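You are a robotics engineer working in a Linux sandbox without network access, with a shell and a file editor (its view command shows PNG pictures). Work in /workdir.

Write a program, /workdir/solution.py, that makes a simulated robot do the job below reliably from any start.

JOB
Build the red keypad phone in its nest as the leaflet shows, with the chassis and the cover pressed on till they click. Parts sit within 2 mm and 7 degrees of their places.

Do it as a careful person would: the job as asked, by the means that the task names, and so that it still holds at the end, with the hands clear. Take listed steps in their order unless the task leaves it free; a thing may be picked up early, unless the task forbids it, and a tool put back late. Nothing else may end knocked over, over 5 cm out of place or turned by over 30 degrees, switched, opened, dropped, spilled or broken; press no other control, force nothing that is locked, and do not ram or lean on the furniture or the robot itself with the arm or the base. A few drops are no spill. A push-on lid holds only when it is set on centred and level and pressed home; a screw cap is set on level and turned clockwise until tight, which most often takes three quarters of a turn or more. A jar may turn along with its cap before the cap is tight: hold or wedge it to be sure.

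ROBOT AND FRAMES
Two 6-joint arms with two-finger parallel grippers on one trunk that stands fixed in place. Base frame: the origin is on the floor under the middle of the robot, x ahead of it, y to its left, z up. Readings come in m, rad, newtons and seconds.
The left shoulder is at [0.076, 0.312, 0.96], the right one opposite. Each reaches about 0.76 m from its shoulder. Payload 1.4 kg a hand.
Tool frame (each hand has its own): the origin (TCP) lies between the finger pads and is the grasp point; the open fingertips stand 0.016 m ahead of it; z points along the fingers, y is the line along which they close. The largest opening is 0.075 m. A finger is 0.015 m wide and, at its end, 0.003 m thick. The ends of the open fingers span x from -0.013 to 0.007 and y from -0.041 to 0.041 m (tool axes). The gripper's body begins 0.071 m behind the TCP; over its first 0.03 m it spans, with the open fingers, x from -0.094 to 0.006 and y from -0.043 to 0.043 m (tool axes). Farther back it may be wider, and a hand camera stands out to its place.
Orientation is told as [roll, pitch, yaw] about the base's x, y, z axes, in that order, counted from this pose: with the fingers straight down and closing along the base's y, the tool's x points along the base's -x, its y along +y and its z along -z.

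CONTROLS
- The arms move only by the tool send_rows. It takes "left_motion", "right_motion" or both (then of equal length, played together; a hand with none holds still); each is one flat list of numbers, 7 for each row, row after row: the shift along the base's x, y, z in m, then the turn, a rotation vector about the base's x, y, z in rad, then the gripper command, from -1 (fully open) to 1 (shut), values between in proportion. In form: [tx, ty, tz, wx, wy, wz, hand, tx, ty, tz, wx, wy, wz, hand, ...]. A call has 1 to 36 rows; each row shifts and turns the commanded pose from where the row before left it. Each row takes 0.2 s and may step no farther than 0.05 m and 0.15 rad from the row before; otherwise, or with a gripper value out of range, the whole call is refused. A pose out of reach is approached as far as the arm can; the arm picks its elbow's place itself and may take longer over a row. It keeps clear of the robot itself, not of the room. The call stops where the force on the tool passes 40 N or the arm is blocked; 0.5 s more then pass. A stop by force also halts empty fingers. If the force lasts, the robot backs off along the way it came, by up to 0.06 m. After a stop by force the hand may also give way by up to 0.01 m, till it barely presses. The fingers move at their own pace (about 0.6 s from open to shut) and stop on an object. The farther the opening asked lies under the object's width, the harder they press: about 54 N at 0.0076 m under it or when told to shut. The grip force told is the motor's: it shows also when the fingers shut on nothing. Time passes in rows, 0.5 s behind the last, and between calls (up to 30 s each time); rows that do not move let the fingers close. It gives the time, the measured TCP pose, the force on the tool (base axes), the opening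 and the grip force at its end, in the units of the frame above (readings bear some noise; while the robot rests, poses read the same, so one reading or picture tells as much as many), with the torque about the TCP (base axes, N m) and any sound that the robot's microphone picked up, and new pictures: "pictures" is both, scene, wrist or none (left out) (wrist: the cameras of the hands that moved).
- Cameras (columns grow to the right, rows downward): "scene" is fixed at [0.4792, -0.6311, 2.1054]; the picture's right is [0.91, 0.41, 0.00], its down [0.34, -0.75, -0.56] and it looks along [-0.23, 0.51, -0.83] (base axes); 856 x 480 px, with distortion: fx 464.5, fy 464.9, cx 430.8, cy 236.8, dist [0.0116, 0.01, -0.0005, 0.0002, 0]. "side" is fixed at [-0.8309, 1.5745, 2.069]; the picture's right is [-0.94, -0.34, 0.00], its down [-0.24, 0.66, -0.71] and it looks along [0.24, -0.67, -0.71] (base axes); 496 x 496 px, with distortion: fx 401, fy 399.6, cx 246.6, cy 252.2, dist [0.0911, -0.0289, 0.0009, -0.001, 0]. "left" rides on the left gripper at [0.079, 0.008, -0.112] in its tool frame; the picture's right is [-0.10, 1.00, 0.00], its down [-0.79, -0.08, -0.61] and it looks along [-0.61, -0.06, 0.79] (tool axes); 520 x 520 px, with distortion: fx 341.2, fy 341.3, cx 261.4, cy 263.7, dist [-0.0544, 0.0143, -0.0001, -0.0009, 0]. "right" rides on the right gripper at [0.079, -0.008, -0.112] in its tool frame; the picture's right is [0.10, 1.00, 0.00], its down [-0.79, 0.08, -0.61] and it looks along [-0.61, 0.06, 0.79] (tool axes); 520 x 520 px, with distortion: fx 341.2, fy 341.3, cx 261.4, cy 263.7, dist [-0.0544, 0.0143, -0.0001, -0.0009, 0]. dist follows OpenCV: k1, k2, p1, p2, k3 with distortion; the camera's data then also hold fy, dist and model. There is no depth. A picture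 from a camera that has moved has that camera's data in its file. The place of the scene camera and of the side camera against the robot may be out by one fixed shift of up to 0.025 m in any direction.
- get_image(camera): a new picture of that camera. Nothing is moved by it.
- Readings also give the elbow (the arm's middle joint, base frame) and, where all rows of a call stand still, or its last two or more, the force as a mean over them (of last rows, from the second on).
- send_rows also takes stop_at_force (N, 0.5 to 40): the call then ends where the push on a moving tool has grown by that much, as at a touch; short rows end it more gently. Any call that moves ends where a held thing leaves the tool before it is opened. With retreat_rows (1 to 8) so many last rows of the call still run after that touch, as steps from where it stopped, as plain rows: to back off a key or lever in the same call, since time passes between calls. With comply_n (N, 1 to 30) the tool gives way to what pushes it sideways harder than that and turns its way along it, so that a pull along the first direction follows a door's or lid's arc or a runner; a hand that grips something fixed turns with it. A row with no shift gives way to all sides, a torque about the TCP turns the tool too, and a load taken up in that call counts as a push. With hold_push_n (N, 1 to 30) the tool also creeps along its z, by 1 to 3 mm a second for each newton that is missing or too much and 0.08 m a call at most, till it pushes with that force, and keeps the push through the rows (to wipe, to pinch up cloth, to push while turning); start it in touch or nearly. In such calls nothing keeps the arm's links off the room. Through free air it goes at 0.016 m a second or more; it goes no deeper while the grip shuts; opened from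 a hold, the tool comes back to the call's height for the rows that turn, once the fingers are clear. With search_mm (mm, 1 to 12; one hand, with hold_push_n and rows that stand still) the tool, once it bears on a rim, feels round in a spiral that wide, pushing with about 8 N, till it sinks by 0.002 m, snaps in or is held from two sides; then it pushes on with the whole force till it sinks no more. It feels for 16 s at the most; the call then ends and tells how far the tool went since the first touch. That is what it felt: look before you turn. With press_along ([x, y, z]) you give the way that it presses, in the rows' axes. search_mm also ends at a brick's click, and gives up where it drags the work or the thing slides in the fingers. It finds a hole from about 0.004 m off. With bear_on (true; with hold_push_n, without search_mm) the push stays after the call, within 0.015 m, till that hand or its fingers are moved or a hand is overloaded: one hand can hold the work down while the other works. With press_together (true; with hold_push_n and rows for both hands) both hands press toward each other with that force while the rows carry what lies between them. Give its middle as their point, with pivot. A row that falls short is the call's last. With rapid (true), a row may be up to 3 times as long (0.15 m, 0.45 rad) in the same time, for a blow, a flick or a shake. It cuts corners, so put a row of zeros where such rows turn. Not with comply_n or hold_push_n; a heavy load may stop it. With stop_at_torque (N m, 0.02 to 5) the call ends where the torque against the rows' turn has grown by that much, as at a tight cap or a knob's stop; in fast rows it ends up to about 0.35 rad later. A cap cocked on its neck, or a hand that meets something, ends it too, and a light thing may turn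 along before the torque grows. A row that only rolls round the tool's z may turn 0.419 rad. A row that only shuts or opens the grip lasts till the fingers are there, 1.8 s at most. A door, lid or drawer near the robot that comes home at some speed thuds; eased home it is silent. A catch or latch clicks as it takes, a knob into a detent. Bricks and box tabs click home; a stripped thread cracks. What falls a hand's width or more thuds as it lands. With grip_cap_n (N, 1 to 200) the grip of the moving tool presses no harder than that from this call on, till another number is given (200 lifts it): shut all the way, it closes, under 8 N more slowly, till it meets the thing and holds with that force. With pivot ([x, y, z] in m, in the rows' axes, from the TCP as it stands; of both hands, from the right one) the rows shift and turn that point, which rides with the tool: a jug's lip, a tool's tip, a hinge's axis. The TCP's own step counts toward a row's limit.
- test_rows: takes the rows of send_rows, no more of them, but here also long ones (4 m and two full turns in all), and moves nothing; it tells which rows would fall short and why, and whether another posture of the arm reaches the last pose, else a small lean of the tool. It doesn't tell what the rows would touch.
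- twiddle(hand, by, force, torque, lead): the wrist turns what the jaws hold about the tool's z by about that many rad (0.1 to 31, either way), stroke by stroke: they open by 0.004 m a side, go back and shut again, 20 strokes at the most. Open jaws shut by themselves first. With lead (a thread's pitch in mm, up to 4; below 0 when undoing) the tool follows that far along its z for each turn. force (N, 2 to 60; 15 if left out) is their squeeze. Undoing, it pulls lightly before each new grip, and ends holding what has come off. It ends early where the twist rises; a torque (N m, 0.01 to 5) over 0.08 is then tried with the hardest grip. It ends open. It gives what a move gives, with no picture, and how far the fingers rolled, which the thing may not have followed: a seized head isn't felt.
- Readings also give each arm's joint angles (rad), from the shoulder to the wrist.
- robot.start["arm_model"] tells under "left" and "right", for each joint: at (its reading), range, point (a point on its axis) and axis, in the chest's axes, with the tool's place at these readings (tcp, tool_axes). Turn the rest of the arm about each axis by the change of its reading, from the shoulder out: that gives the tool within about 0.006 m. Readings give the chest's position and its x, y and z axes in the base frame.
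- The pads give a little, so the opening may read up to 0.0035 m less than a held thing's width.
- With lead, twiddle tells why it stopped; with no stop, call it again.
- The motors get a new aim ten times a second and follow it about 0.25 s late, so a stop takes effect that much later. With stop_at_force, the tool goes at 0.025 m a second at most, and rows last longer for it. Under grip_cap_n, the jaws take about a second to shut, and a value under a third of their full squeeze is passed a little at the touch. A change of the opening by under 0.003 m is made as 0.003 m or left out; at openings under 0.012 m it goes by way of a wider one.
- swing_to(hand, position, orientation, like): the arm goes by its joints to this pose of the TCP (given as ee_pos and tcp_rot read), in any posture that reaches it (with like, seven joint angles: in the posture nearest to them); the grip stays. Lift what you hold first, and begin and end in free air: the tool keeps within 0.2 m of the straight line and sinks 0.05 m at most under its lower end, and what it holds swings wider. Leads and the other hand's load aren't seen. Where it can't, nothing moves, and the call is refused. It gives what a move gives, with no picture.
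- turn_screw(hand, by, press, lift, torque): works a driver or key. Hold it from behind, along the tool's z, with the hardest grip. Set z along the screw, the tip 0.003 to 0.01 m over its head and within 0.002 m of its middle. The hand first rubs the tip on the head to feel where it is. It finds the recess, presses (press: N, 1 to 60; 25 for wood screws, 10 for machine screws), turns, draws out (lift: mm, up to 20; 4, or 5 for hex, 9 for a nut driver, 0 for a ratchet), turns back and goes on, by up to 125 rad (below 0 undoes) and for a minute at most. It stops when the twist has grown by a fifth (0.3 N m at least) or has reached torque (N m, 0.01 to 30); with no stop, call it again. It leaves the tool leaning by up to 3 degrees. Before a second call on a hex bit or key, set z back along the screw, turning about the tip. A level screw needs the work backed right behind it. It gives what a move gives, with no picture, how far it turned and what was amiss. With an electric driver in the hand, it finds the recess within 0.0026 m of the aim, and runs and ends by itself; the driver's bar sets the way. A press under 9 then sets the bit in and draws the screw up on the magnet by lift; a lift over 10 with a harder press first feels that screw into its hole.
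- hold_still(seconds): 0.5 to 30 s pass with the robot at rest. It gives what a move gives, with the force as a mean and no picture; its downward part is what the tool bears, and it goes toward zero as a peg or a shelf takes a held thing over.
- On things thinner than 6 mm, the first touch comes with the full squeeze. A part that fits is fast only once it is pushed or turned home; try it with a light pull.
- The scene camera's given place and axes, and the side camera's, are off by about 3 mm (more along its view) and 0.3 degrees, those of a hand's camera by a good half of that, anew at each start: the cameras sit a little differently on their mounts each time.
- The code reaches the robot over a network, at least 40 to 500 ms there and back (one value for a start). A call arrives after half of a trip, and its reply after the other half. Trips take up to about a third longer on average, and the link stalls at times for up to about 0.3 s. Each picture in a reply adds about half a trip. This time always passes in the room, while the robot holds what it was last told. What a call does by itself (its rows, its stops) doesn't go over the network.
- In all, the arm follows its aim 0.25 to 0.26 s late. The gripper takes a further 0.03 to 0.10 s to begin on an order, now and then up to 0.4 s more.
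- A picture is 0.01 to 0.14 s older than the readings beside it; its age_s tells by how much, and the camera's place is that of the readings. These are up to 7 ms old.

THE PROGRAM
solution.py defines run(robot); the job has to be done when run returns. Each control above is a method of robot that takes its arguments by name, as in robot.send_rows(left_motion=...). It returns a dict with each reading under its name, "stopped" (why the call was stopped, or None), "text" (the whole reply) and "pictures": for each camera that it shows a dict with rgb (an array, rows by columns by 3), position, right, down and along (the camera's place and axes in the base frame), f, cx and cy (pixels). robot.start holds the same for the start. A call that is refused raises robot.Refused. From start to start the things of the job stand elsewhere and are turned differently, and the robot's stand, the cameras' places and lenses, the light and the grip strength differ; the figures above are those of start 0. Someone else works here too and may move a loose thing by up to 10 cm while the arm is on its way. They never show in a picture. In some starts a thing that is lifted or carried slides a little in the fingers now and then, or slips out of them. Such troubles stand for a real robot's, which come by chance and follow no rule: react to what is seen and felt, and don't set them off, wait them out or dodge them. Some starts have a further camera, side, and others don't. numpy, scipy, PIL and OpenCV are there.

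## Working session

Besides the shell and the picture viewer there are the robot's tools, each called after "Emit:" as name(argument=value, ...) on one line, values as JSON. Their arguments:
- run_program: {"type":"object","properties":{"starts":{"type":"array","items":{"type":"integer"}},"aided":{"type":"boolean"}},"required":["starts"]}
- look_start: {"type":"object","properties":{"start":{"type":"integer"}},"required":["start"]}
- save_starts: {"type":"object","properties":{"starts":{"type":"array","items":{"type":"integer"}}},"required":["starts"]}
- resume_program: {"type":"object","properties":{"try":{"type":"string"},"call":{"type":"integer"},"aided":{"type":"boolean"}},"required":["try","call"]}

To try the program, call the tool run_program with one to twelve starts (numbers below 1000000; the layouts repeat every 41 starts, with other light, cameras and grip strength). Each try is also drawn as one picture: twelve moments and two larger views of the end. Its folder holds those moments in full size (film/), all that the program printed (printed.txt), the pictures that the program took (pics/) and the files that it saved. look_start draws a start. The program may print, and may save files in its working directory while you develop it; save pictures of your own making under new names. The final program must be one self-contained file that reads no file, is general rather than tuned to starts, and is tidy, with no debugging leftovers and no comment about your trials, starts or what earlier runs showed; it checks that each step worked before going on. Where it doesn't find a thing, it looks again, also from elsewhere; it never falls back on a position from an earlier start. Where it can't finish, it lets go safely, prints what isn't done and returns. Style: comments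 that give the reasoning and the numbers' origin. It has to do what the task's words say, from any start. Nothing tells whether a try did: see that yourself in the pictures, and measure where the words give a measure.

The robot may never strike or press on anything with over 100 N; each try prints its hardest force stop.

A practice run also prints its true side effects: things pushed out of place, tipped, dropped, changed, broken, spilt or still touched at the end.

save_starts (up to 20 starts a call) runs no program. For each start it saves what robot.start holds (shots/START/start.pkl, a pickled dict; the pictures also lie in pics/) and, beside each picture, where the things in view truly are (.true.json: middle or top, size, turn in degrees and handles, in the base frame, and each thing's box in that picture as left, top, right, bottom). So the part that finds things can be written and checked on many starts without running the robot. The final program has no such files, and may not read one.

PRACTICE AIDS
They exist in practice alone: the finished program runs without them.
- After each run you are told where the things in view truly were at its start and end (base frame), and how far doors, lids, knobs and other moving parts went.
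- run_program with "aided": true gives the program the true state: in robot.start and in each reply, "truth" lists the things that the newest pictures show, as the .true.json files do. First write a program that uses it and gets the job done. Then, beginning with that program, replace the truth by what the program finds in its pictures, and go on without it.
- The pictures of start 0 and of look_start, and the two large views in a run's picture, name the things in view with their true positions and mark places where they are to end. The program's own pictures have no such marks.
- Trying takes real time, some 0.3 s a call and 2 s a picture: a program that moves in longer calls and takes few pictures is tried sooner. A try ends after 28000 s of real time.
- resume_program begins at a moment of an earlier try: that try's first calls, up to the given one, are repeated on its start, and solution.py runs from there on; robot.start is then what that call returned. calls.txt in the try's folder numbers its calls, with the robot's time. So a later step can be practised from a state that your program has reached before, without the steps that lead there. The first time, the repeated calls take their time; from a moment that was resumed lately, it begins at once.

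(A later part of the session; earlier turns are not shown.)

```bash
cd /workdir && cat src/40_arm.py
```

```text
# -------------------------------------------------------------------- arms

DOWN = np.diag([-1.0, 1.0, -1.0])       # the tool's axes at roll = pitch = yaw = 0
JOINTS = [0, 1, 3, 4, 5, 6]             # the third of the seven readings is no joint
FULL_OPENING = 0.075
FINGER_END = 16.3                       # mm ahead of the TCP, where the fingertips touch
TRAVEL_Z = BENCH_Z + 0.065              # the TCP's height between places: the tips pass 20 mm over the phone
# How far a joint's command runs ahead before the joint follows (friction, and play in the base joint).
SLACK = np.array([6.0, 9.0, 5.5, 5.0, 4.5, 4.0]) * 1e-3
STEADY_BEND = 0.7                       # with its elbow straighter than this (rad) the hand wanders by some mm
MOST_LAG = 0.008                        # a command this far beyond an obstacle presses with about 4 N


class Trouble(Exception):
    """A step didn't work."""


class Lost(Trouble):
    """A thing is not where it was, or has left the fingers."""

    def __init__(self, thing):
        super().__init__(f'the {thing.name} is not where it was')
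        self.thing = thing


def tool_axes(yaw, lean=0.0):
    """Fingers down, closing along y at yaw 0, and leaning away from the camera about the closing axis."""
    return turn([0, 0, yaw]) @ turn([0, -lean, 0]) @ DOWN


def fingertip(axes):
    """From the TCP to where the shut fingers first touch a level top: their flat end, or its edge."""
    ends = np.array([[6, 0, FINGER_END], [-6.3, 0, FINGER_END]]) * MM @ axes.T
    return ends[ends[:, 2] < ends[:, 2].min() + 0.7 * MM].mean(0)


def raised(frame, height):
    return flat_pose(0, 0, height) @ frame


def line(start, end, pace, least=1):
    """Frames from start (left out) to end, at most pace metres and 0.12 rad apart."""
    shift, swing = end[:3, 3] - start[:3, 3], turn_of(end[:3, :3] @ start[:3, :3].T)
    count = max(least, int(np.ceil(max(np.linalg.norm(shift) / pace, np.linalg.norm(swing) / 0.12))))
    return [pose(turn(swing * share) @ start[:3, :3], start[:3, 3] + shift * share)
            for share in np.arange(1, count + 1) / count]


class Arm:
    """One arm: its kinematics, its readings, and where its hand truly is."""

    def __init__(self, robot, side):
        self.robot, self.side = robot, side
        start, model = robot.start, robot.start['arm_model'][side]
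        chest = pose(np.array(start['chest axes']).T, start['chest position'])
        self.zero, self.limits = np.array(model['at'])[JOINTS], np.array(model['range'])[JOINTS]
        self.pivots = apply(chest, np.array(model['point'])[JOINTS])
        axes = np.array(model['axis'])[JOINTS] @ chest[:3, :3].T
        self.axes = axes / np.linalg.norm(axes, axis=1, keepdims=True)
        self.tool = chest @ pose(nearest_turn(np.array(model['tool_axes']).T), model['tcp'])
        self.hand = Thing(side + ' hand', None, np.eye(4))
        self.error = np.zeros(6)
        self.note(start)
        picture = start['pictures'][side]
        lens = pose(nearest_turn(np.c_[picture['right'], picture['down'], picture['along']]), picture['position'])
        self.camera = Thing(side + ' camera', None, inverse(self.read) @ lens, SURE, self.hand)
        self.cast = np.zeros(3)
        self.aim, self.grip, self.strain, self.adrift = self.read, -1.0, np.zeros(6), False
        self.load, self.load_width, self.sounds = None, 0.0, set()

    def forward(self, joints):
        """The tool's frame at these joint angles, and its motion per joint (shift over turn)."""
        frame, axes, pivots = np.eye(4), [], []
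        for axis, pivot, rotation in zip(self.axes, self.pivots, turn(self.axes * (joints - self.zero)[:, None])):
            axes.append(frame[:3, :3] @ axis)
            pivots.append(apply(frame, pivot))
            frame = frame @ pose(rotation, pivot - rotation @ pivot)
        frame = frame @ self.tool
        return frame, np.c_[np.cross(axes, frame[:3, 3] - pivots), axes].T

    def heading(self, frame):
        """The way that the arm points, seen from above, when its hand is at this frame."""
        return np.arctan2(*(frame[:2, 3] - self.pivots[0, :2])[::-1])

    def solve(self, frame):
        """The joint angles for a tool frame, elbow up, or None if it is out of reach."""
        joints = np.array([0, 0.7, 1.4, 0.8, np.pi / 2, 0])
        joints[0] = self.heading(frame) * self.axes[0, 2]
        rest = self.forward(joints)
        joints[5] = wrapped(yaw_of(frame) - yaw_of(rest[0])) * np.sign(rest[1][5, 5])
        for _ in range(25):
            now, motion = self.forward(joints)
            miss = np.r_[frame[:3, 3] - now[:3, 3], turn_of(frame[:3, :3] @ now[:3, :3].T)]
            if np.abs(miss).max() < 1e-5:
                return joints
            step = motion.T @ np.linalg.solve(motion @ motion.T + 1e-6 * np.eye(6), miss)
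            joints = np.clip(joints + step * min(1, 0.5 / np.abs(step).max()), *self.limits.T)
        return None

    def room(self, frame, bend=STEADY_BEND):
        """How far (rad) the joints stay from their limits and the elbow from this bend, at a true pose."""
        joints = self.solve(self.read_of(frame))
        if joints is None:
            return -1.0
        return min((joints - self.limits[:, 0]).min(), (self.limits[:, 1] - joints).min(), (joints[2] - bend) / 2)

    # The hand's error against its reading is nearly constant in the upright plane of the arm.

    def plane(self, frame):
        return turn([0, 0, self.heading(frame)])

    def true_of(self, read, sign=1):
        plane, error = self.plane(read), sign * self.error
        return pose(turn(plane @ error[3:]) @ read[:3, :3], read[:3, 3] + plane @ error[:3])

    def read_of(self, true):
        return self.true_of(true, -1)

    def learn_error(self, read):
        plane, true = self.plane(read), self.hand.place
        self.error = np.r_[(true[:3, 3] - read[:3, 3]) @ plane, turn_of(true[:3, :3] @ read[:3, :3].T) @ plane]

    def note(self, reply):
        self.reply, self.opening = reply, reply[self.side + '_opening']
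        self.joints = np.array(reply[self.side + '_joint angles'])[JOINTS]
        self.read = pose(Rotation.from_euler('xyz', reply[self.side + '_tcp_rot']).as_matrix() @ DOWN,
                         reply[self.side + '_ee_pos'])
        self.hand.place = self.true_of(self.read)

    def rows(self, aims):
        """The rows that lead through these frames, and the frame that they end at."""
        rows, end = [], self.aim
        for aim in aims:
            # The robot takes rows to 0.1 mm, so the running sum is kept of the rounded ones.
            row = np.round(np.r_[aim[:3, 3] - end[:3, 3], turn_of(aim[:3, :3] @ end[:3, :3].T)], 4)
            end = pose(turn(row[3:]) @ end[:3, :3], end[:3, 3] + row[:3])
            rows += row.tolist() + [self.grip]
        return {self.side + '_motion': rows}, end

    def send(self, aims, opening=None, **options):
        """Command these frames, one a row, and return the last reply."""
        if opening is not None:
            self.grip = float(np.clip(1 - 2 * opening / FULL_OPENING, -1, 1))
        for first in range(0, len(aims), 36):
            rows, end = self.rows(aims[first:first + 36])
            reply = self.robot.send_rows(**{**rows, 'pictures': 'wrist' if first + 36 >= len(aims) else 'none', **options})
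            self.note(reply)
            self.sounds |= {sound for sound in ('snap', 'click', 'pop') if sound in reply['text'].partition('heard:')[2]}
            halted = bool(reply['stopped']) or 'out of reach' in reply['text']
            self.aim, self.strain, self.adrift = (self.read, np.zeros(6), True) if halted else (end, self.strain, self.adrift)
            # The pads give by up to 3.5 mm; fingers that come closer, or as close as told, are empty.
            empty = max(self.load_width - 4 * MM, (1 - self.grip) / 2 * FULL_OPENING + 0.5 * MM)
            if self.load and ('left the tool' in reply['text'] or self.opening < empty):
                part, self.load = self.load, None
                part.put(part.frame, SURE)
                raise Lost(part)
            if halted:
                # The arm was still moving then, so the picture and the readings don't agree.
                self.reply = {**reply, 'pictures': {}}
                break
        return reply

    def clears_body(self, *targets):
        """Whether the robot lets the arm go to these true poses, and 8 mm nearer to its trunk."""
        aims, joints = [], self.joints
        for target in targets:
            inward = target[:3, 3] * [-1, -1, 0]
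            end = self.solve(self.read_of(flat_pose(*0.008 * inward / np.linalg.norm(inward)) @ target))
            if end is None:
                return False
            aims += [self.forward(joints + (end - joints) * share)[0] for share in (1 / 3, 2 / 3, 1)]
            joints = end
        return 'body' not in self.robot.test_rows(**self.rows(aims)[0])['text']

    def view(self):
        if self.side not in self.reply['pictures']:
            self.fingers(None, 1)
        picture = self.reply['pictures'].get(self.side) or self.robot.get_image(camera=self.side)['pictures'][self.side]
        view = View(picture, self.camera, self.opening)
        view.cast, view.read = self.cast, self.read
        return view

    def route(self, target):
        """Frames up to the travel height, across by the joints, and down to the true pose target."""
        end = self.read_of(target)
        if np.linalg.norm(step_between(self.aim, end) * [1, 1, 0, 0.03, 0.03, 0.03]) < 0.02:
            return line(self.aim, end, 0.02)
        level = TRAVEL_Z - self.error[2]
        up, over = (raised(frame, max(0, level - frame[2, 3])) for frame in (self.aim, end))
        first, last = self.solve(up), self.solve(over)
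        if first is None:
            up, first = self.aim, self.joints
        if last is None:
            raise Trouble('it is out of reach')
        count = int(max(np.linalg.norm(over[:3, 3] - up[:3, 3]) / 0.036,
                        (np.abs(last - first) @ [1, 0, 0.3, 0.5, 0.5, 1]) / 0.125)) + 2
        frames = line(self.aim, up, 0.015) if up[2, 3] > self.aim[2, 3] else []
        for share in np.arange(1, count + 1) / count:
            frame = self.forward(first + (last - first) * share)[0]
            frame = raised(frame, max(0, level - frame[2, 3]))
            frames += line(frames[-1] if frames else self.aim, frame, 0.045)
        return frames + (line(over, end, 0.015, 2) if over[2, 3] > end[2, 3] else [])

    def travel(self, target, opening=None, **options):
        """Go to the true pose target through free air."""
        aims = self.route(target)
        before, after = (self.solve(frame) for frame in ([self.aim] + aims)[-2:])
        self.strain = np.zeros(6) if before is None or after is None else np.clip((after - before) / SLACK / 2, -1, 1)
        adrift, self.adrift = self.adrift, False
        self.send(aims + aims[-1:], opening, **options)
        if adrift and not self.adrift:
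            # After a halt the robot's aim is known to a centimetre only. In free air it leads the hand by the slack.
            self.aim = flat_pose(*self.forward(self.joints)[1][:3] @ (self.strain * SLACK)) @ self.read

    def adjust(self, target, opening=None, **options):
        """A small move of the hand to the true pose target.

        A joint that is to move against the way it is strained gets its slack added, so that
        all joints set off together and the hand goes straight.
        """
        lag = np.clip(self.aim[:3, 3] - self.read[:3, 3], -MOST_LAG, MOST_LAG)
        frames = pose(self.aim[:3, :3], self.read[:3, 3] + lag), self.read_of(target), self.read
        commanded, wanted, now = joints = [self.solve(frame) for frame in frames]
        if any(angles is None for angles in joints):
            return self.send(line(self.aim, self.read_of(target), 0.01, 2), opening, **options)
        way = wanted - now
        want = np.tanh(way / 0.002)
        taken_up = 0.7 * (want - self.strain) * np.abs(want)
        self.strain = self.strain + taken_up / 0.7
        start = commanded + taken_up * SLACK
        count = 1 + int(np.linalg.norm(target[:3, 3] - self.hand.place[:3, 3]) / 0.004 + np.abs(way).max() / 0.08)
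        aims = [self.forward(start + way * share)[0] for share in np.arange(1, count + 1) / count]
        # A picture is a little older than the readings, so the hand rests for a row before one.
        return self.send(aims + aims[-1:] * ('pictures' not in options), opening, **options)

    def fingertips(self, frame):
        """The corners of the fingers' ends, with the hand at this frame."""
        return apply(frame, [[x * 6 * MM, y * self.opening / 2, FINGER_END * MM] for x in (-1, 1) for y in (-1, 1)])

    def miss(self, target):
        """How far (mm) the hand is from a true pose: along and across its jaws, and in height."""
        off = self.hand.place[:3, 3] - target[:3, 3]
        across = target[:3, 1]
        return np.array([off @ np.cross(across, [0, 0, -1]), off @ across, off[2]]) / MM

    def creep(self, target, opening=None):
        """One small step toward the true pose target.

        Each new aim leaves the soft arm some 0.5 mm off at random. Correcting that in full would
        only add to it, so a step makes up for less than half of the miss, and for 1.5 mm at most.
        """
        shift, swing = 0.4 * (target - self.hand.place)[:3, 3], 0.4 * turn_of(target[:3, :3] @ self.hand.place[:3, :3].T)
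        shift[:2] /= max(1, np.linalg.norm(shift[:2]) / (1.5 * MM))
        lag = np.clip((self.aim - self.read)[:3, 3] + shift, -MOST_LAG, MOST_LAG)
        self.send([pose(turn(swing) @ self.aim[:3, :3], self.read[:3, 3] + lag)], opening, pictures='none')

    def reach(self, target, within, tries=12):
        """Move until the readings put the hand within so many mm of the target."""
        for number in range(tries):
            if np.linalg.norm(step_between(self.hand.place, target) / UNITS) > (5 if number else 2.5):
                self.adjust(target, pictures='none')
            else:
                self.creep(target)
            if (np.abs(self.miss(target)) < within).all():
                break

    def settle(self, target, opening, within, least):
        """The same in at least so many steps, with the fingers working by 3 mm at about this opening.

        Moving fingers shake the joints loose, and the hand then sinks or rises by up to 3 mm to
        where it is in balance. So that is done now, and not when they close on a part.
        """
        for number in range(1, 30):
            self.creep(target, opening + 3.2 * MM * (self.opening < opening + 1.6 * MM))
            if number >= least and (np.abs(self.miss(target)) < within).all():
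                break

    def lower(self, target, deep):
        """Feel the way down to the true pose target; under deep (mm) over it, a stop is taken for the bottom.

        What lands on a wall bears on it with some 2 N only, and the next steps slide it off.
        """
        lowest, stalled = np.inf, 0
        for _ in range(40):
            self.creep(raised(target, (self.miss(target)[2] - 3.5) * MM))
            height, bearing = self.miss(target)[2], (self.read - self.aim)[2, 3] > MOST_LAG - 2.5 * MM
            lowest, stalled = (height, 0) if height < lowest - 0.3 else (lowest, stalled + bearing)
            note('   low', self.miss(target), (self.aim - self.read)[:3, 3] / MM) if CONFIG.get('lows') else None
            if height < 0.5 or stalled >= (2 if height < deep else 10):
                break

    def stir(self, target):
        """Bear down and circle about the true pose target, till what is held has sunk to it over a snug fit.

        Friction holds the hand still against the first 7 to 12 mm of command, so the circles
        widen till it truly goes round by 2 mm. They narrow again at the end, which frees the joints.
        """
        def circle(radii, angles):
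            middle = raised(self.read_of(target), self.miss(target)[2] * MM - MOST_LAG)
            self.send([flat_pose(radius * np.cos(angle), radius * np.sin(angle), 0) @ middle
                       for radius, angle in np.broadcast(radii, angles)], pictures='none')

        wide, angles = 5 * MM, np.arange(-5, 1) * np.pi / 6
        while self.miss(target)[2] > 0.4 and angles[-1] < 9 * np.pi:
            last, angles = self.read, angles + np.pi
            circle(wide, angles)
            went = np.linalg.norm((self.read - last)[:2, 3]) / 2
            note('  stir', wide / MM, went / MM, self.miss(target), np.array(self.reply[self.side + '_force']))
            wide = min(wide + np.clip(2 * MM - went, -MM, 1.5 * MM), 12 * MM)
        if angles[-1] > 0:
            circle(np.linspace(wide - 2 * MM, 0, 18), angles[-1] + np.arange(1, 19) * np.pi / 6)
            self.strain = np.zeros(6)

    def rise(self, height, **options):
        return self.adjust(raised(self.hand.place, height), **options)

    def relax(self):
        """Take the strain off the joints, so that none breaks loose later."""
        self.strain = np.zeros(6)
        self.send([self.read], pictures='none')

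    def fingers(self, opening, rows, **options):
        return self.send([self.aim] * rows, opening, **options)
```

```bash
cd /workdir && cat src/30_vision.py src/35_find.py
```

```text
# ------------------------------------------------------------------ seeing

SURE = (0, 0, 0, 0, 0, 0)


def tints(rgb):
    """Colours as log ratios of red and blue to green, which shade leaves alone, and log brightness."""
    logs = np.log(np.asarray(rgb, np.float32) + 12)
    return np.stack([logs[..., 0] - logs[..., 1], logs[..., 2] - logs[..., 1], logs.mean(-1)], -1)


def hues(rgb):
    """Tints with the brightness played down: a shadow can reverse its step at an edge, but not the hue's."""
    return tints(rgb) * np.float32([1, 1, 0.4])


class Thing:
    """A rigid thing: its shape, and its place in the frame of its host.

    The host is what carries it (a mat, the nest, the chassis, a hand), or None for what lies
    on the bench. Pictures may move the place away from the expected one as far as the doubt
    allows: the standard deviations of three shifts (mm) and three turns (degrees), in its own axes.
    """

    def __init__(self, name, shape, place, doubt=SURE, host=None):
        self.name, self.shape = name, shape
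        self.put(place, doubt, host)

    def put(self, place, doubt, host=None):
        self.place, self.expected, self.host = place, place, host
        self.doubt = np.array(doubt, float) * [MM, MM, MM, DEG, DEG, DEG]

    def lay(self, frame, doubt, host=None):
        """The same for a place in the base frame."""
        self.put(inverse(host.frame) @ frame if host else frame, doubt, host)

    def chain(self):
        return [self] + (self.host.chain() if self.host else [])

    @property
    def frame(self):
        return self.host.frame @ self.place if self.host else self.place


class View:
    """One picture of a hand's camera; the camera is a Thing riding on the hand."""

    def __init__(self, picture, camera, opening):
        self.camera, self.opening, self.cast = camera, opening, np.zeros(3)
        self.rgb = picture['rgb']
        self.size = np.array(self.rgb.shape[1::-1])
        self.focal = np.array([picture['f'], picture.get('fy', picture['f'])])
        self.centre = np.array([picture['cx'], picture['cy']])
        self.dist = np.array(picture.get('dist', np.zeros(5)), float)
        self.smooth = cv2.GaussianBlur(self.rgb.astype(np.float32), (0, 0), 0.6)
        self.free = self.free_of_hand()
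        # How much darker a pixel is than its surroundings, scaled to compare with the step at an edge.
        light = np.log(self.smooth.mean(2) + 12)
        self.darkness = 250 * (cv2.GaussianBlur(light, (0, 0), 2.5) - cv2.GaussianBlur(light, (0, 0), 0.9))

    def pin(self, thing):
        """Keep this view where it is against a thing, whatever the hand does next."""
        self.camera = Thing('eye', None, inverse(thing.frame) @ self.camera.frame, SURE, thing)
        return self

    def pixels(self, points):
        """Where points, given in the camera's axes, show in the picture."""
        depth = np.maximum(points[..., 2], 1e-3)
        x, y = np.clip(points[..., 0] / depth, -2, 2), np.clip(points[..., 1] / depth, -2, 2)
        k1, k2, p1, p2, k3 = self.dist
        r2 = x * x + y * y
        gain = 1 + r2 * (k1 + r2 * (k2 + r2 * k3))
        bent = np.stack([x * gain + 2 * p1 * x * y + p2 * (r2 + 2 * x * x),
                         y * gain + p1 * (r2 + 2 * y * y) + 2 * p2 * x * y], -1)
        return bent * self.focal + self.centre

    def project(self, points):
        return self.pixels(apply(inverse(self.camera.frame), points))

    def free_of_hand(self, margin=3):
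        """Mask of the pixels that neither fingers nor gripper body hide."""
        hidden = np.zeros(self.rgb.shape[:2], np.uint8)
        for side in (-1, 1):
            for piece in FINGER_PIECES:
                corners = finger_points(piece, side, self.opening)
                outline = self.pixels(apply(inverse(self.camera.place), corners))
                cv2.fillConvexPoly(hidden, cv2.convexHull(np.round(outline).astype(np.int32)), 1)
        hidden[int(self.centre[1] + BODY_BELOW * self.focal[1]):] = 1
        hidden[[0, -1]] = hidden[:, [0, -1]] = 1
        return cv2.dilate(hidden, np.ones((2 * margin + 1,) * 2, np.uint8)) == 0

    def shows(self, pixels):
        index = np.clip(np.round(pixels), 0, self.size - 1).astype(int)
        return self.free[index[..., 1], index[..., 0]]

    def colours(self, pixels):
        grid = pixels.astype(np.float32)
        return cv2.remap(self.smooth, grid[..., 0], grid[..., 1], cv2.INTER_CUBIC,
                         borderMode=cv2.BORDER_REPLICATE)


def cast(things, origin, rays):
    """Trace rays through the things' blocks: (length, colour, thing index) of the first hits."""
    length = np.where(rays[:, 2] < 0, (BENCH_Z - origin[2]) / np.minimum(rays[:, 2], -1e-6), 1e3)
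    colour = np.tile(np.array(BENCH, float), (len(rays), 1))
    owner = np.full(len(rays), -1)
    for number, thing in enumerate(things):
        shape, back = thing.shape, inverse(thing.frame)
        start = apply(back, origin)
        local = rays @ back[:3, :3].T
        rate = 1 / np.where(np.abs(local) < 1e-9, 1e-9, local)
        a, b = (shape.low.min(0) - start) * rate, (shape.high.max(0) - start) * rate
        near = np.nonzero(np.minimum(a, b).max(1) <= np.maximum(a, b).min(1))[0]
        if not len(near):
            continue
        low, high, middle, straight, radius, wall = (values[:len(shape.colour)] for values in (
            shape.low, shape.high, shape.middle, shape.straight, shape.radius, shape.wall))
        a, b = (low - start) * rate[near, None], (high - start) * rate[near, None]
        entries = np.minimum(a, b)
        entry, leave = entries.max(2), np.maximum(a, b).min(2)
        on_top = entries[..., 2] == entry
        # How far inside the rounded outline the ray is, on entering and on leaving a block.
        inside = []
        for way in (entry, leave):
            beyond = np.abs(start[:2] + way[..., None] * local[near, None, :2] - middle) - straight
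            outside = np.maximum(beyond, 0)
            inside.append(radius - np.hypot(outside[..., 0], outside[..., 1]) - np.minimum(beyond.max(2), 0))
        hits = (entry <= leave) & (entry > 0) & (np.maximum(*inside) > -1e-7)
        hollow = inside[0] > wall
        on_top = np.where(hollow, inside[1] > 1e-6, on_top)
        entry = np.where(hits, np.where(hollow, leave, entry), np.inf)
        block, rows = entry.argmin(1), np.arange(len(near))
        first = entry[rows, block] < length[near]
        rows, block, near = rows[first], block[first], near[first]
        length[near], owner[near] = entry[rows, block], number
        colour[near] = shape.colour[block] * np.where(on_top[rows, block], 1, SIDE_SHADE)[:, None]
    return length, colour, owner


class Edges:
    """The points of the things' edges that a view should show, with the colour step at each."""

    def __init__(self, view, things, tracked=None):
        self.view, self.things = view, things
        camera = view.camera.frame
        found = []
        for number, thing in enumerate(things):
            if tracked is not None and thing not in tracked:
                continue
            shape, to_camera = thing.shape, inverse(camera) @ thing.frame
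            points = apply(to_camera, shape.points)
            pixels = view.pixels(points)
            along = view.pixels(apply(to_camera, shape.points + shape.along * shape.spacing[:, None])) - pixels
            spacing = np.linalg.norm(along, axis=1) + 1e-9
            # About one point in 3.5 px: closer ones would only repeat each other.
            keep = (points[:, 2] > 0.03) & view.shows(pixels) & (shape.lot < spacing / (3.5 if shape.size[0] > 0.03 else 1.5))
            normal = along[keep, ::-1] / spacing[keep, None] * [-1, 1]
            found.append((np.full(keep.sum(), number), np.nonzero(keep)[0], points[keep], normal, shape.lines[keep]))
        owner, index, points, normal, lines = (np.concatenate(column) for column in zip(*found))
        across = np.array([-2.2, -0.7, 0.7, 2.2])
        rays = np.repeat((points / points[:, 2:])[:, None], 4, 1)
        rays[..., :2] += normal[:, None] * across[:, None] / view.focal
        depth, colour, hit = cast(things, camera[:3, 3], rays.reshape(-1, 3) @ camera[:3, :3].T)
        depth, colour, hit = depth.reshape(-1, 4), colour.reshape(-1, 4, 3), hit.reshape(-1, 4)
        steps = np.diff(hues(colour), axis=1)
        # The three steps' strengths, in brightness or in hue, on the scale of the colour values.
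        sizes = np.maximum(np.linalg.norm(np.diff(colour, axis=1), axis=2), 300 * np.linalg.norm(steps[..., :2], axis=2))
        strength, beside = sizes[:, 1], sizes[:, [0, 2]].max(1)
        seen = (hit[:, 1:3] == owner[:, None]).any(1) & (depth[:, 1:3].min(1) > points[:, 2] - 1.5 * MM)
        # A second edge right beside this one would pull it off its place.
        keep = seen & np.choose(lines + 1, [colour.max((1, 2)) < 180, (strength > 45) & (beside < 0.6 * strength),
                                            sizes.max(1) < 45])
        strength[lines != 0], beside[lines != 0] = 120, 0
        self.owner, self.index, self.normal = owner[keep], index[keep], normal[keep]
        self.lines = lines[keep]
        self.step = steps[keep, 1] / (np.linalg.norm(steps[keep, 1], axis=1, keepdims=True) + 1e-9)
        self.trust = np.minimum(strength[keep] / 120, 1) / (1 + 3 * beside[keep] / strength[keep])
        self.local = np.zeros((len(self.owner), 3))
        for number in np.unique(self.owner):
            mine = self.owner == number
            self.local[mine] = things[number].shape.points[self.index[mine]]
            self.trust[mine] *= things[number].shape.trust[self.index[mine]]

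    def in_camera(self):
        points, back = np.zeros_like(self.local), inverse(self.view.camera.frame)
        for number in np.unique(self.owner):
            mine = self.owner == number
            points[mine] = apply(back @ self.things[number].frame, self.local[mine])
        return points

    def search(self, reach):
        """Find each edge in the picture, up to reach pixels to either side."""
        pixels = self.view.pixels(self.in_camera())
        across = np.arange(-reach - 1, reach + 1.01, 0.5)
        line = pixels[:, None] + self.normal[:, None] * across[:, None]
        sideways = (self.normal[:, ::-1] * [1, -1])[:, None]
        profile = sum(self.view.colours(line + sideways * shift) for shift in (-1, 0, 1)) / 3
        size = np.linalg.norm(profile[:, 2:] - profile[:, :-2], axis=2)
        hue = hues(np.maximum(profile, 0))
        slope = cv2.blur(hue[:, 2:] - hue[:, :-2], (3, 1))
        match = (slope * self.step[:, None]).sum(2) / (np.linalg.norm(slope, axis=2) + 1e-6)
        score = size * np.clip(0.3 + match, 0, 1)
        grid = line[:, 1:-1].astype(np.float32)
        shade = cv2.remap(self.view.darkness, grid[..., 0], grid[..., 1], cv2.INTER_CUBIC) * self.lines[:, None]
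        score = np.where(self.lines[:, None], shade.clip(0), score)
        middle = score[:, 1:-1]
        peaks = (middle >= score[:, :-2]) & (middle > score[:, 2:]) & self.view.shows(line[:, 2:-2])
        ranked = np.sqrt(middle) * peaks * np.exp(-0.5 * (across[2:-2] / reach) ** 2)
        best, rows = ranked.argmax(1) + 1, np.arange(len(pixels))
        before, peak, after = score[rows, best - 1], score[rows, best], score[rows, best + 1]
        fine = np.clip(0.25 * (before - after) / np.minimum(before - 2 * peak + after, -1e-6), -0.5, 0.5)
        self.found = pixels + self.normal * (across[best + 1] + fine)[:, None]
        self.weight = self.trust * (ranked.max(1) > 0) * np.clip((peak - 4) / 16, 0, 1)

    def misses(self):
        return ((self.view.pixels(self.in_camera()) - self.found) * self.normal).sum(1)

    def slopes(self, free):
        """How each miss changes with a step of each of the free things."""
        camera, points = self.view.camera, self.in_camera()
        push = np.c_[self.normal * self.view.focal, np.zeros(len(points))] / points[:, 2:]
        push[:, 2] = -(push[:, :2] * points[:, :2]).sum(1) / points[:, 2]
        columns = []
        for thing in free:
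            moved = np.array([thing in other.chain() for other in self.things], float)[self.owner]
            moved -= thing in camera.chain()
            to_thing = inverse(thing.frame) @ camera.frame
            local_push = push @ to_thing[:3, :3].T * moved[:, None]
            columns += [local_push, np.cross(apply(to_thing, points), local_push)]
        return np.hstack(columns)

    def agreement(self, thing=None, within=1.0):
        """(share, number) of the expected edge points that the picture has where they should be."""
        mine = np.ones(len(self.owner), bool) if thing is None else self.owner == self.things.index(thing)
        good = (np.abs(self.misses()) < within) & (self.weight > 0.25 * self.trust) & mine
        return self.trust[good].sum() / max(self.trust[mine].sum(), 1e-6), int(good.sum())


def fit_views(views, things, free, reaches, tracked=None, blur=1.0):
    """Move the free things, within their doubt, till the edges lie on those of the pictures.

    Neighbouring points err together, so each counts as if it were good to blur pixels only.
    """
    firmness = np.concatenate([1 / np.maximum(thing.doubt, 1e-7) ** 2 for thing in free])
    for number, reach in enumerate(reaches):
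        if number == 0 or reaches[number - 1] > 3:
            found = [edges for edges in (Edges(view, things, tracked) for view in views) if len(edges.owner) >= 8]
        if not found:
            break
        for edges in found:
            edges.search(reach)
        for scale in (reach / 2, reach / 3, reach / 4):
            misses, slopes, weight = (np.concatenate(column) for column in zip(
                *[(edges.misses(), edges.slopes(free), edges.weight) for edges in found]))
            weight = weight / (1 + (misses / scale) ** 2) ** 2 / (blur * max(1, reach / 3)) ** 2
            off = np.concatenate([step_between(thing.expected, thing.place) for thing in free])
            normal = slopes.T @ (slopes * weight[:, None]) + np.diag(firmness)
            steps = -np.linalg.solve(normal, slopes.T @ (weight * misses) + firmness * off)
            for thing, step in zip(free, steps.reshape(-1, 6)):
                thing.place = nudged(thing.place, step)
    return found


def fit(view, things, free, reaches, tracked=None):
    """The same for one picture: its edges, or None if it should show too few."""
    found = fit_views([view], things, free, reaches, tracked)
    return found[0] if found else None


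def likeness(edges, points, pick, blur):
    """How well the picture bears out the picked edge points, for each set of places in the camera's axes."""
    view = edges.view
    blurred = cv2.GaussianBlur(hues(view.smooth), (0, 0), blur)
    slope = np.dstack([cv2.Sobel(blurred, -1, 1, 0), cv2.Sobel(blurred, -1, 0, 1)]) / 8
    slope *= view.free[..., None] / (np.linalg.norm(slope, axis=2, keepdims=True) + 0.035 / blur)
    shades = [cv2.GaussianBlur((sign * view.darkness).clip(0), (0, 0), 0.7 * blur) for sign in (1, -1)]
    slope = np.dstack([slope, *(view.free * shade / (shade + 10) for shade in shades)])
    lines = edges.lines[pick, None]
    wanted = np.c_[(edges.normal[pick, :, None] * edges.step[pick, None]).reshape(-1, 6) * (lines == 0), lines == [1, -1]]
    wanted = wanted.astype(np.float32)
    scores = []
    for batch in np.array_split(points, 1 + len(points) // 500):
        index = np.clip(np.round(view.pixels(batch)), 0, view.size - 1).astype(int)
        scores.append(np.maximum(np.einsum('tpc,pc->tp', slope[index[..., 1], index[..., 0]], wanted), 0).mean(1))
    return np.concatenate(scores)


def strongest(edges, count):
    """A spread of the most trusted edge points."""
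    return np.argsort(-edges.trust * (1 + np.cos(np.arange(len(edges.trust)) * 2.4)))[:count]


def camera_turns(view, things, span, tracked=None, count=3):
    """The turns of the camera, up to span about each axis, that best lay the edges on the picture."""
    edges = Edges(view, things, tracked)
    if len(edges.owner) < 8:
        return []
    pick = strongest(edges, 220)
    # 0.8 degrees are 5 px, the width of the blurred edges; a roll moves them half as far.
    tilts, rolls = (np.arange(-round(span / step), round(span / step) + 1) * step
                    for step in (0.8 * DEG, 1.6 * DEG))
    turns = np.stack(np.meshgrid(tilts, tilts, rolls), -1).reshape(-1, 3)
    scores = likeness(edges, edges.in_camera()[pick].astype(np.float32) @ turn(turns).astype(np.float32), pick, 2.5)
    best = []
    while len(best) < count and scores.max() > 0:
        best.append(turns[scores.argmax()])
        scores[np.linalg.norm((turns - best[-1]) * [1, 1, 0.5], axis=1) < 1.7 * DEG] = 0
    return best


def slide_to_fit(views, things, part, sag=0.0):
    """Try the part at all shifts and turns in its own plane, up to three times its doubt, and lower by up to sag."""
    # Steps of about a pixel at the part's rim.
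    pace = np.array([0.4 * MM, 0.4 * MM, 0.8 * MM, 0.8 * MM / np.hypot(*part.shape.size[:2])])
    doubt = np.maximum(part.doubt[[0, 1, 2, 5]], pace / 3)
    counts = np.minimum(np.round(3 * doubt / pace), [12, 12, 0, 6])
    ranges = [np.arange(-count - more, count + 1) for count, more in zip(counts, [0, 0, round(sag / pace[2]), 0])]
    steps = np.stack(np.meshgrid(*ranges), -1).reshape(-1, 4) * pace
    scores = np.full(len(steps), 1e-9)
    for view in views:
        edges = Edges(view, things, [part])
        if len(edges.owner) >= 4:
            pick = strongest(edges, 120)
            moved = edges.local[pick] @ turn(steps[:, 3:] * [0, 0, -1]) + steps[:, None, :3]
            scores += likeness(edges, apply(inverse(view.camera.frame) @ part.frame, moved).astype(np.float32), pick, 0.7)
    part.place = part.place @ flat_pose(*steps[(scores * (1 - 0.01 * ((steps / doubt) ** 2).sum(1))).argmax()])


# ----------------------------------------------------------------- finding

def colour_cast(views):
    """What a camera adds to the tints, judged by the bench, which fills most of a view from above."""
    seen = np.concatenate([tints(view.smooth[view.free][::7]) for view in views]) - tints(BENCH)
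    cast_now = np.zeros(3)
    for width in (0.25, 0.15, 0.08):
        cast_now = np.median(seen[np.abs(seen - cast_now)[:, :2].max(1) < width], 0)
    return cast_now


def unlikeness(seen, colour):
    """0 for the same colour, 1 for another one. Glare pales strong colours, shadows darken all."""
    wanted = tints(colour)
    off = seen - wanted
    spread = 0.09 + 0.3 * np.hypot(wanted[..., 0], wanted[..., 1])
    return 1 - np.exp(-0.5 * ((off[..., :2] ** 2).sum(-1) / spread ** 2 + (off[..., 2] / 0.55) ** 2))


def top_grid(part, count, share=1.0):
    """A grid of points over this share of a part's top, in its own frame."""
    steps = np.linspace(-share / 2, share / 2, count)
    x, y = np.meshgrid(steps * part.shape.size[0], steps * part.shape.size[1])
    return np.c_[x.ravel(), y.ravel(), np.full(count * count, part.shape.high[0, 2])]


def resemblance(view, things, part):
    """How far (0 to 1) the picture has the part's colours rather than those of what is behind it."""
    spots, eye = apply(part.frame, top_grid(part, 15, 0.85)), view.camera.frame[:3, 3]
    _, colours, owner = cast(things, eye, spots - eye)
    behind = hues(cast([thing for thing in things if thing is not part], eye, spots - eye)[1])
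    pixels = view.project(spots)
    seen = hues(view.colours(pixels[None]).clip(0))[0] - view.cast * [1, 1, 0.4]
    # 0 at the colour behind, 1 at the part's; a spot counts by how much these two differ.
    step = hues(colours) - behind
    weight = (step ** 2).sum(1) + 1e-9
    share = np.clip(((seen - behind) * step).sum(1) / weight, 0, 1)
    weight = np.minimum(weight, 0.1) * (owner == things.index(part)) * view.shows(pixels)
    return (share * weight).sum() / (weight.sum() + 0.05)


def heights(things, points):
    """The height of the topmost surface over each point of the bench."""
    above = np.r_[points[:, :2].mean(0), 50]
    rays = np.c_[points[:, :2], np.full(len(points), BENCH_Z)] - above
    return above[2] + rays[:, 2] * cast(things, above, rays)[0]


def rested(things, part, frame):
    """How the part lies when it is let down on the things at this frame's x, y and turn."""
    level = flat_pose(*frame[:2, 3], 0, yaw_of(frame))
    grid = top_grid(part, 15, 0.95) * [1, 1, 0]
    # Its underside is the plane that is lowest at its middle of all those that clear the things.
    z, *slope = linprog([1, 0, 0], -np.c_[np.ones(len(grid)), grid[:, :2]], -heights(things, apply(level, grid)),
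                        bounds=[(None, None), (-1, 1), (-1, 1)]).x
    return level @ pose(turn(np.arctan([slope[1], -slope[0], 0])), [0, 0, z])


def sightings(view, group, others, area, cell, count=3):
    """Likely places (score, frame) of group[0], with what it carries, in the area (x0, x1, y0, y1).

    The picture is laid flat on the level of the thing's top, and the thing's colours as seen
    from above are slid over it at every turn. A cell counts as far as it looks more like the
    thing than like the grounds; a band round the thing counts against it if it looks alike too.
    """
    thing = group[0]
    frame, size = thing.frame, thing.shape.size
    radius = np.hypot(*size[:2]) / 2 + 3 * cell
    half = int(radius / cell)
    xs, ys = (np.arange(low - half * cell, high + half * cell, cell) for low, high in (area[:2], area[2:]))
    level = frame[2, 3] + thing.shape.high[0, 2]
    grid = np.stack(np.broadcast_arrays(xs[:, None], ys, level), -1)
    pixels, eye = view.project(grid), view.camera.frame[:3, 3]
    seen, shown = tints(view.colours(pixels)) - view.cast, view.shows(pixels)
    behind = cast(others, eye, (grid - eye).reshape(-1, 3))[1].reshape(grid.shape)
    grounds = [behind, BENCH] + [BLUE] * bool(others and thing.name not in KITS)
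    ground = np.min([unlikeness(seen, colour) for colour in grounds], 0)

    steps = np.arange(-2 * half, 2 * half + 1) * cell / 2
    spots = apply(frame, np.stack(np.broadcast_arrays(steps[:, None], steps, size[2]), -1).reshape(-1, 3))
    above = frame[:3, 3] + [0, 0, 50]
    _, colours, owner = cast(group, above, spots - above)
    covered = (owner >= 0).reshape(len(steps), -1).astype(np.float32)
    palette, which, amount = np.unique(colours[owner >= 0], axis=0, return_inverse=True, return_counts=True)
    layers = []
    for number, colour in enumerate(palette):
        gain = (ground - unlikeness(seen, colour)) * shown
        if amount[number] >= 8:
            stencil = np.zeros(len(owner), np.float32)
            stencil[np.nonzero(owner >= 0)[0][which.ravel() == number]] = 1
            # The small marks tell which way round the thing lies, so they count the more.
            layers.append((gain, stencil.reshape(covered.shape) * min(3, float(amount.max() / amount[number]) ** 0.5)))
        if number == amount.argmax():
            layers.append((-np.maximum(gain, 0), cv2.dilate(covered, np.ones((9, 9))) - covered))

    turn_step = min(15 * DEG, 1.5 * cell / radius)
    yaws = np.linspace(-np.pi, np.pi, 2 * int(np.pi / turn_step), endpoint=False)
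    best, best_yaw = -np.inf, 0
    for yaw in yaws:
        warp = cv2.getRotationMatrix2D((2 * half, 2 * half), yaw / DEG, 1)
        score = sum(cv2.matchTemplate(gain.astype(np.float32), cv2.blur(cv2.warpAffine(stencil, warp, covered.shape),
                                                                        (3, 3))[::2, ::2], cv2.TM_CCORR)
                    for gain, stencil in layers) / covered.sum() * 4
        best, best_yaw = np.maximum(best, score), np.where(score > best, yaw, best_yaw)
    found = []
    rows, columns = np.indices(best.shape)
    while len(found) < count and best.max() > 0.1:
        row, column = np.unravel_index(best.argmax(), best.shape)
        found.append((best.max(), flat_pose(xs[row + half], ys[column + half], frame[2, 3], best_yaw[row, column])))
        best[np.hypot(rows - row, columns - column) * cell < size[:2].min() / 2 + cell] = 0
    return found


def settle_camera(views):
    """Correct the camera's place on the hand by the outline of the open fingers in these views."""
    view, camera = views[0], views[0].camera
    # The dark fingers stay put while the ground changes, so the brightest picture shows them clean.
    bright = np.max([other.smooth.max(2) for other in views], 0)
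    corners = np.array([finger_points(FINGER_OUTLINE, side, view.opening) for side in (-1, 1)])
    spots = [(a, b, share) for a, b, count in ((0, 1, 5), (1, 2, 25), (3, 4, 20), (4, 5, 15), (0, 3, 2))
             for share in np.linspace(0.15, 0.8, count)]
    points = np.concatenate([[side[a] + (side[b] - side[a]) * share for a, b, share in spots] for side in corners])
    ahead = points + 1e-3 * np.concatenate([[side[b] - side[a] for a, b, _ in spots] for side in corners])
    inner = np.repeat([finger_points([(0, 2, -10)], side, view.opening)[0] for side in (-1, 1)], len(spots), 0)
    given, step = camera.place, np.zeros(6)
    firmness = np.repeat([1 / (1.5 * MM) ** 2, 1 / (0.17 * DEG) ** 2], 3)

    def shown(where, step):
        return view.pixels(apply(inverse(nudged(given, step)), where))

    for reach in (14, 10, 8, 6, 4, 3, 2, 2):
        pixels = shown(points, step)
        normal = (shown(ahead, step) - pixels)[:, ::-1] * [-1, 1]
        normal *= np.sign(((pixels - shown(inner, step)) * normal).sum(1, keepdims=True))
        normal /= np.linalg.norm(normal, axis=1, keepdims=True)
        across = np.arange(-reach, reach + 0.01, 0.25)
        grid = (pixels[:, None] + normal[:, None] * across[:, None]).astype(np.float32)
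        profile = cv2.remap(bright, grid[..., 0], grid[..., 1], cv2.INTER_CUBIC)
        rise = np.gradient(profile, axis=1) * (profile < 170)
        peak = np.maximum(rise - 0.7 * rise.max(1, keepdims=True), 0) + 1e-9
        peak *= np.abs(across - across[rise.argmax(1), None]) < 1.5
        misses = -(peak * across).sum(1) / peak.sum(1)
        weight = 4 * (rise.max(1) > 4) / (1 + (misses / (reach / 8 + 0.1)) ** 2)
        slopes = np.stack([((shown(points, step + 1e-5 * unit) - pixels) * normal).sum(1) / 1e-5 for unit in np.eye(6)], 1)
        step -= np.linalg.solve(slopes.T @ (slopes * weight[:, None]) + np.diag(firmness),
                                slopes.T @ (weight * misses) + firmness * step)
    camera.put(nudged(given, step), SURE, camera.host)
    for other in views:
        other.free = other.free_of_hand()
```

```bash
cd /workdir && awk '/=== step 12 /,0' runs/050_start154/log.txt | grep -v -E 'make out|  at ' | sed -E 's/slid \[[^]]*\]//' | cut -c1-190 | head -90
```

```text
[651|157|1223] === step 12 test card
[653|157|1236] grip right 180 25 direct
[654|158|1241] pick  [ 2.3 -1.0 28.2] (0.98 134) 0.85
[656|159|1243] pick  [-1.3  0.5  2.1] (0.81 101) 0.76
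[666|160|1252] pick  [ 0.3  0.5 -0.9] (0.82 100) 0.77
[667|161|1255] held  [ 0.6 -0.4  3.0 -6.1  1.7  0.1] slant 2.60 (0.99 83) opening -1.05 11.60 T[523 -199 10 y-92 t6]
[668|162|1256] pick  [-0.5 -0.0 -1.4] (0.83 102) 0.77
[676|163|1266] pick  [-1.0 -0.3 -0.4] (0.8 98) 0.79
[677|164|1268] held  [ 2.1 -0.3  1.2 -5.2  1.3  0.1] slant 2.24 (0.99 83) opening -1.05 13.80 T[524 -199 11 y-92 t5]
[678|164|1274]    reply: stopped in row 19 (right hand): the held thing left the tool; the commanded pose is now the measured one
[678|164|1274] TROUBLE the test card is not where it was T[431 98 19 y-90 t21]
[681|166|1278]    weak look test card None
[683|166|1288] grip left 0 0 direct
[684|167|1293] pick  [ 2.3  5.7 24.8] (0.96 135) 0.93
[686|168|1302] pick  [ 2.1 -0.3  4.4] (0.97 149) 0.94
[728|169|1354] pick  [1.9 0.4 5.1] (0.99 99) 0.94
[758|170|1390] pick  [0.6 2.1 5.6] (0.94 85) 0.68
[788|171|1425] pick  [-0.3 -0.8  6.2] (0.99 89) 0.68
[788|171|1425] TROUBLE the fingers get no hold on the test card T[429 94 19 y-89 t0]
[790|171|1428] grip left 0 5 direct
[791|172|1431] pick  [-1.3 -2.3 23.1] (0.85 74) 0.84
[793|173|1436] pick  [-0.4  1.0  4.5] (1 89) 0.77
[835|174|1476] pick  [ 1.7 -1.3  3.0] (0.86 71) 0.79
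[865|175|1502] pick  [1.3 0.2 3.6] (0.97 86) 0.79
[895|176|1528] pick  [ 1.1 -1.1  3.2] (0.92 75) 0.78
[896|177|1533] held  [ 1.7  0.5 -2.9 -5.2  0.4  2.3] slant 1.73 (0.44 23) opening -3.65 2.10 T[428 93 19 y-89 t0]
[897|178|1536] pick  [ 0.0 -4.3  3.5] (1 67) 0.81
[939|179|1576] pick  [-0.9 -3.3  2.0] (0.95 69) 0.82
[969|180|1604] pick  [-0.6 -3.8  2.1] (0.97 77) 0.78
[999|181|1633] pick  [-0.5  1.2  2.8] (0.89 70) 0.79
[1000|182|1639] held  [ 1.3  0.2 -1.4  6.9  0.4 -0.7] slant 1.50 (0.73 56) opening -0.05 15.50 T[424 94 19 y-90 t11]
[1001|183|1642] pick  [1.1 3.1 3.5] (0.96 61) 0.83
[1043|184|1692] pick  [1.2 1.2 3.8] (0.98 69) 0.81
[1073|185|1728] pick  [1.2 0.4 4.0] (0.98 67) 0.83
[1103|186|1767] pick  [0.2 0.5 4.0] (1 66) 0.83
[1103|186|1767] TROUBLE the fingers get no hold on the test card T[425 93 19 y-89 t0]
[1105|186|1771] grip left 0 -5 direct
[1106|187|1775] pick  [ 0.7  1.8 24.6] (0.96 66) 0.69
[1108|188|1780] pick  [-0.7  1.2  5.0] (1 66) 0.61
[1150|189|1826] pick  [ 0.1 -0.4  3.3] (1 65) 0.63
[1180|190|1852] pick  [ 0.2 -0.8  3.0] (1 67) 0.65
[1210|191|1879] pick  [ 0.0 -0.5  3.5] (0.98 64) 0.63
[1211|192|1888] held  [ 0.9  2.2 -3.2  4.2 -0.3 -0.1] slant 1.53 (0.98 60) opening 3.95 12.40 T[424 92 19 y-90 t1]
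[1212|193|1891] pick  [-0.2 -1.5  3.8] (0.98 53) 0.61
[1254|194|1929] pick  [-0.7 -0.4  3.2] (1 68) 0.64
[1284|195|1959] pick  [-0.3 -0.3  3.1] (1 68) 0.64
[1314|196|1986] pick  [-0.1 -0.3  3.1] (1 68) 0.65
[1315|197|1996] held  [ 1.0  2.1 -3.2  0.7 -0.1 -0.0] slant 0.01 (1 60) opening 4.15 13.30 T[424 93 19 y-91 t1]
[1316|198|2000] pick  [ 0.2 -1.0  3.2] (1 56) 0.63
[1358|199|2036] pick  [ 1.0 -0.3  3.1] (1 59) 0.65
[1388|200|2062] pick  [ 1.0 -0.3  3.2] (1 60) 0.66
[1418|201|2089] pick  [ 1.0 -0.4  3.1] (1 55) 0.65
[1419|202|2098] held  [ 1.9  2.1 -2.8  1.3  0.3 -0.1] slant 0.54 (1 56) opening 3.95 13.70 T[424 92 19 y-90 t0]
[1420|203|2102] pick  [ 0.1 -1.1  3.6] (0.98 46) 0.64
[1462|204|2140] pick  [-1.2 -0.3  3.3] (1 58) 0.64
[1492|205|2166] pick  [-1.0 -0.2  3.1] (1 58) 0.66
[1522|206|2195] pick  [3.3 0.1 3.5] (0.98 61) 0.63
[1523|207|2203] held  [ 4.3  2.1 -2.3  1.3 -0.2  0.8] slant 0.01 (1 58) opening 4.15 13.40 T[424 93 19 y-90 t1]
[1524|208|2206] pick  [ 2.7 -0.6  3.8] (1 48) 0.63
[1566|209|2248] pick  [-0.8 -0.2  3.0] (1 58) 0.65
[1596|210|2274] pick  [-0.7 -0.5  2.9] (1 61) 0.66
[1626|211|2301] pick  [-0.4 -0.4  2.8] (1 62) 0.66
[1627|212|2306] held  [ 4.5  0.2 -2.6  0.9 -1.1  0.4] slant 0.00 (0 0) opening -1.45 1.60 T[425 95 19 y-90 t0]
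[1628|213|2310] pick  [ 1.2 -5.3  3.4] (0.9 54) 0.57
[1644|213|2330]    reply: heard: pop
[1645|213|2331]    reply: heard: snap
[1670|214|2357] pick  [ -0.3 -10.3   1.8] (0.5 34) 0.05
[1670|214|2357] TROUBLE the test card is not where it was T[433 93 17 y-90 t0]
[1673|216|2365]    weak look test card None
[1675|218|2372]    weak look test card None
[1677|220|2380]    weak look test card None
[1679|222|2386]    weak look test card None
[1681|224|2395]    weak look test card None
[1682|224|2395] grip left 0 25 direct
[1683|225|2403] pick  [  0.0 -11.1  28.8] (0.21 16) 0.12
[1683|225|2403] TROUBLE the test card is not where it was T[433 93 17 y-90 t0]
[1686|227|2409]    weak look test card None
[1688|229|2413]    weak look test card None
[1690|231|2416]    weak look test card None
[1692|233|2420]    weak look test card None
[1694|235|2425]    weak look test card None
[1695|237|2431]    weak look test card None
[1697|239|2440]    weak look test card None
[1699|241|2450]    weak look test card None
[1701|243|2462]    weak look test card None
[1703|245|2470]    weak look test card None
[1705|247|2479]    weak look test card None
[1707|249|2486]    weak look test card None
[1709|251|2493]    weak look test card None
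[1710|253|2498]    weak look test card None
```

```bash
cd /workdir && awk '/=== step 12 /,0' runs/050_start156/log.txt | grep -v -E 'make out|  at |weak look' | sed -E 's/slid \[[^]]*\]//' | cut -c1-170 | head -60
```

```text
[667|161|1553] === step 12 test card
[669|161|1566] grip right 90 15 direct
[670|162|1570] pick  [-3.0 -1.6 32.2] (0.9 135) 0.95
[672|163|1574] pick  [ 1.9  0.4 -1.8] (0.92 138) 0.88
[685|164|1593] pick  [ 0.4  1.2 -0.4] (0.91 136) 0.90
[686|165|1597] held  [  0.2  -0.2   1.2   0.5 -16.2   0.1] slant 4.34 (0.92 63) opening -1.80 13.00 T[584 -273 9 y-90 t17]
[687|166|1599] pick  [ 0.3  0.5 -0.4] (0.94 140) 0.90
[694|167|1610] pick  [-0.4  1.2  0.1] (0.9 136) 0.90
[695|167|1613]    reply: stopped in row 3 (right hand): the held thing left the tool; the commanded pose is now the measured one
[696|168|1614] held  [ 1.1 -0.2  0.2 -0.2  1.5  1.0] slant 0.36 (0.18 9) opening -2.80 5.40 T[584 -268 9 y-92 t83]
[697|169|1616] pick  [1.1 1.1 1.4] (0.06 9) 0.36
[697|169|1616] TROUBLE the test card is not where it was T[584 -265 3 y-90 t40]
[701|171|1622] grip right 90 20 direct
[702|172|1628] pick  [ -1.2 -21.6  32.6] (0.94 139) 0.90
[704|173|1633] pick  [-0.3 -3.7  7.5] (0.95 135) 0.84
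[746|174|1690] pick  [ 0.8 -2.7  7.0] (0.94 135) 0.82
[776|175|1727] pick  [-0.6 -3.6  6.4] (0.94 122) 0.84
[806|176|1770] pick  [ 0.3 -3.9  6.4] (0.96 117) 0.84
[806|176|1770] TROUBLE the fingers get no hold on the test card T[585 -268 3 y-90 t39]
[808|176|1776] grip right 90 25 direct
[809|177|1779] pick  [  0.7 -15.0  21.5] (0.93 128) 0.84
[811|178|1783] pick  [-0.7 -6.8  7.3] (0.97 114) 0.76
[853|179|1849] pick  [ 0.5 -5.0  7.1] (0.97 118) 0.74
[883|180|1900] pick  [ 0.4 -4.3  6.1] (0.97 113) 0.75
[913|181|1946] pick  [-0.1 -4.2  6.8] (0.89 120) 0.76
[913|181|1946] TROUBLE the fingers get no hold on the test card T[585 -267 3 y-90 t39]
[915|181|1950] grip right 90 30 direct
[916|182|1953] pick  [  0.3 -13.3  19.5] (0.92 125) 0.76
[918|183|1959] pick  [ 0.2 -4.0  6.9] (0.91 118) 0.66
[960|184|2026] pick  [ 0.2 -2.7  5.9] (0.94 114) 0.69
[990|185|2070] pick  [ 0.4 -4.2  6.4] (0.93 112) 0.66
[1020|186|2115] pick  [ 0.2 -3.9  5.9] (0.96 110) 0.65
[1020|186|2115] TROUBLE the fingers get no hold on the test card T[585 -267 3 y-90 t38]
[1022|186|2118] grip right 90 20 direct
[1023|187|2122] pick  [ -0.1 -13.3  25.9] (0.95 138) 0.91
[1025|188|2126] pick  [-0.6 -5.5  7.8] (0.99 126) 0.85
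[1067|189|2187] pick  [-1.3 -4.5  6.4] (0.97 121) 0.83
[1097|190|2235] pick  [-0.5 -5.7  7.4] (0.96 117) 0.85
[1127|191|2283] pick  [ 0.0 -4.7  6.3] (0.96 114) 0.82
[1127|191|2283] TROUBLE the fingers get no hold on the test card T[585 -266 3 y-90 t38]
[1129|191|2290] grip right 90 25 direct
[1130|192|2294] pick  [  0.2 -14.3  19.6] (0.93 127) 0.83
[1132|193|2298] pick  [ 0.4 -3.1  7.6] (0.91 129) 0.76
[1174|194|2363] pick  [ 0.5 -3.8  5.8] (0.96 114) 0.74
[1204|195|2411] pick  [ 0.4 -4.7  7.1] (0.96 119) 0.76
[1234|196|2458] pick  [-0.0 -4.0  5.9] (0.95 114) 0.76
[1234|196|2458] TROUBLE the fingers get no hold on the test card T[586 -265 3 y-90 t37]
[1236|196|2462] grip right 90 35 direct
[1237|197|2465] pick  [  0.7 -13.3  19.9] (0.84 107) 0.72
[1239|198|2470] pick  [-0.7 -3.1  7.5] (0.89 109) 0.63
[1281|199|2540] pick  [ 0.3 -2.5  6.1] (0.88 104) 0.60
[1311|200|2588] pick  [-0.5 -5.0  6.4] (0.89 91) 0.61
[1341|201|2636] pick  [ 1.2 -3.1  5.9] (0.85 100) 0.61
[1341|201|2636] TROUBLE the fingers get no hold on the test card T[586 -265 3 y-90 t37]
[1343|201|2640] grip right 90 30 direct
[1344|202|2643] pick  [ -1.7 -18.2  29.5] (0.93 130) 0.80
[1346|203|2648] pick  [-2.7 -4.3  7.7] (0.85 112) 0.68
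[1388|204|2716] pick  [ 0.2 -2.5  5.5] (0.94 109) 0.66
[1418|205|2765] pick  [-1.7 -3.8  6.7] (0.88 116) 0.67
[1448|206|2816] pick  [ 1.8 -3.5  5.9] (0.98 107) 0.65
```

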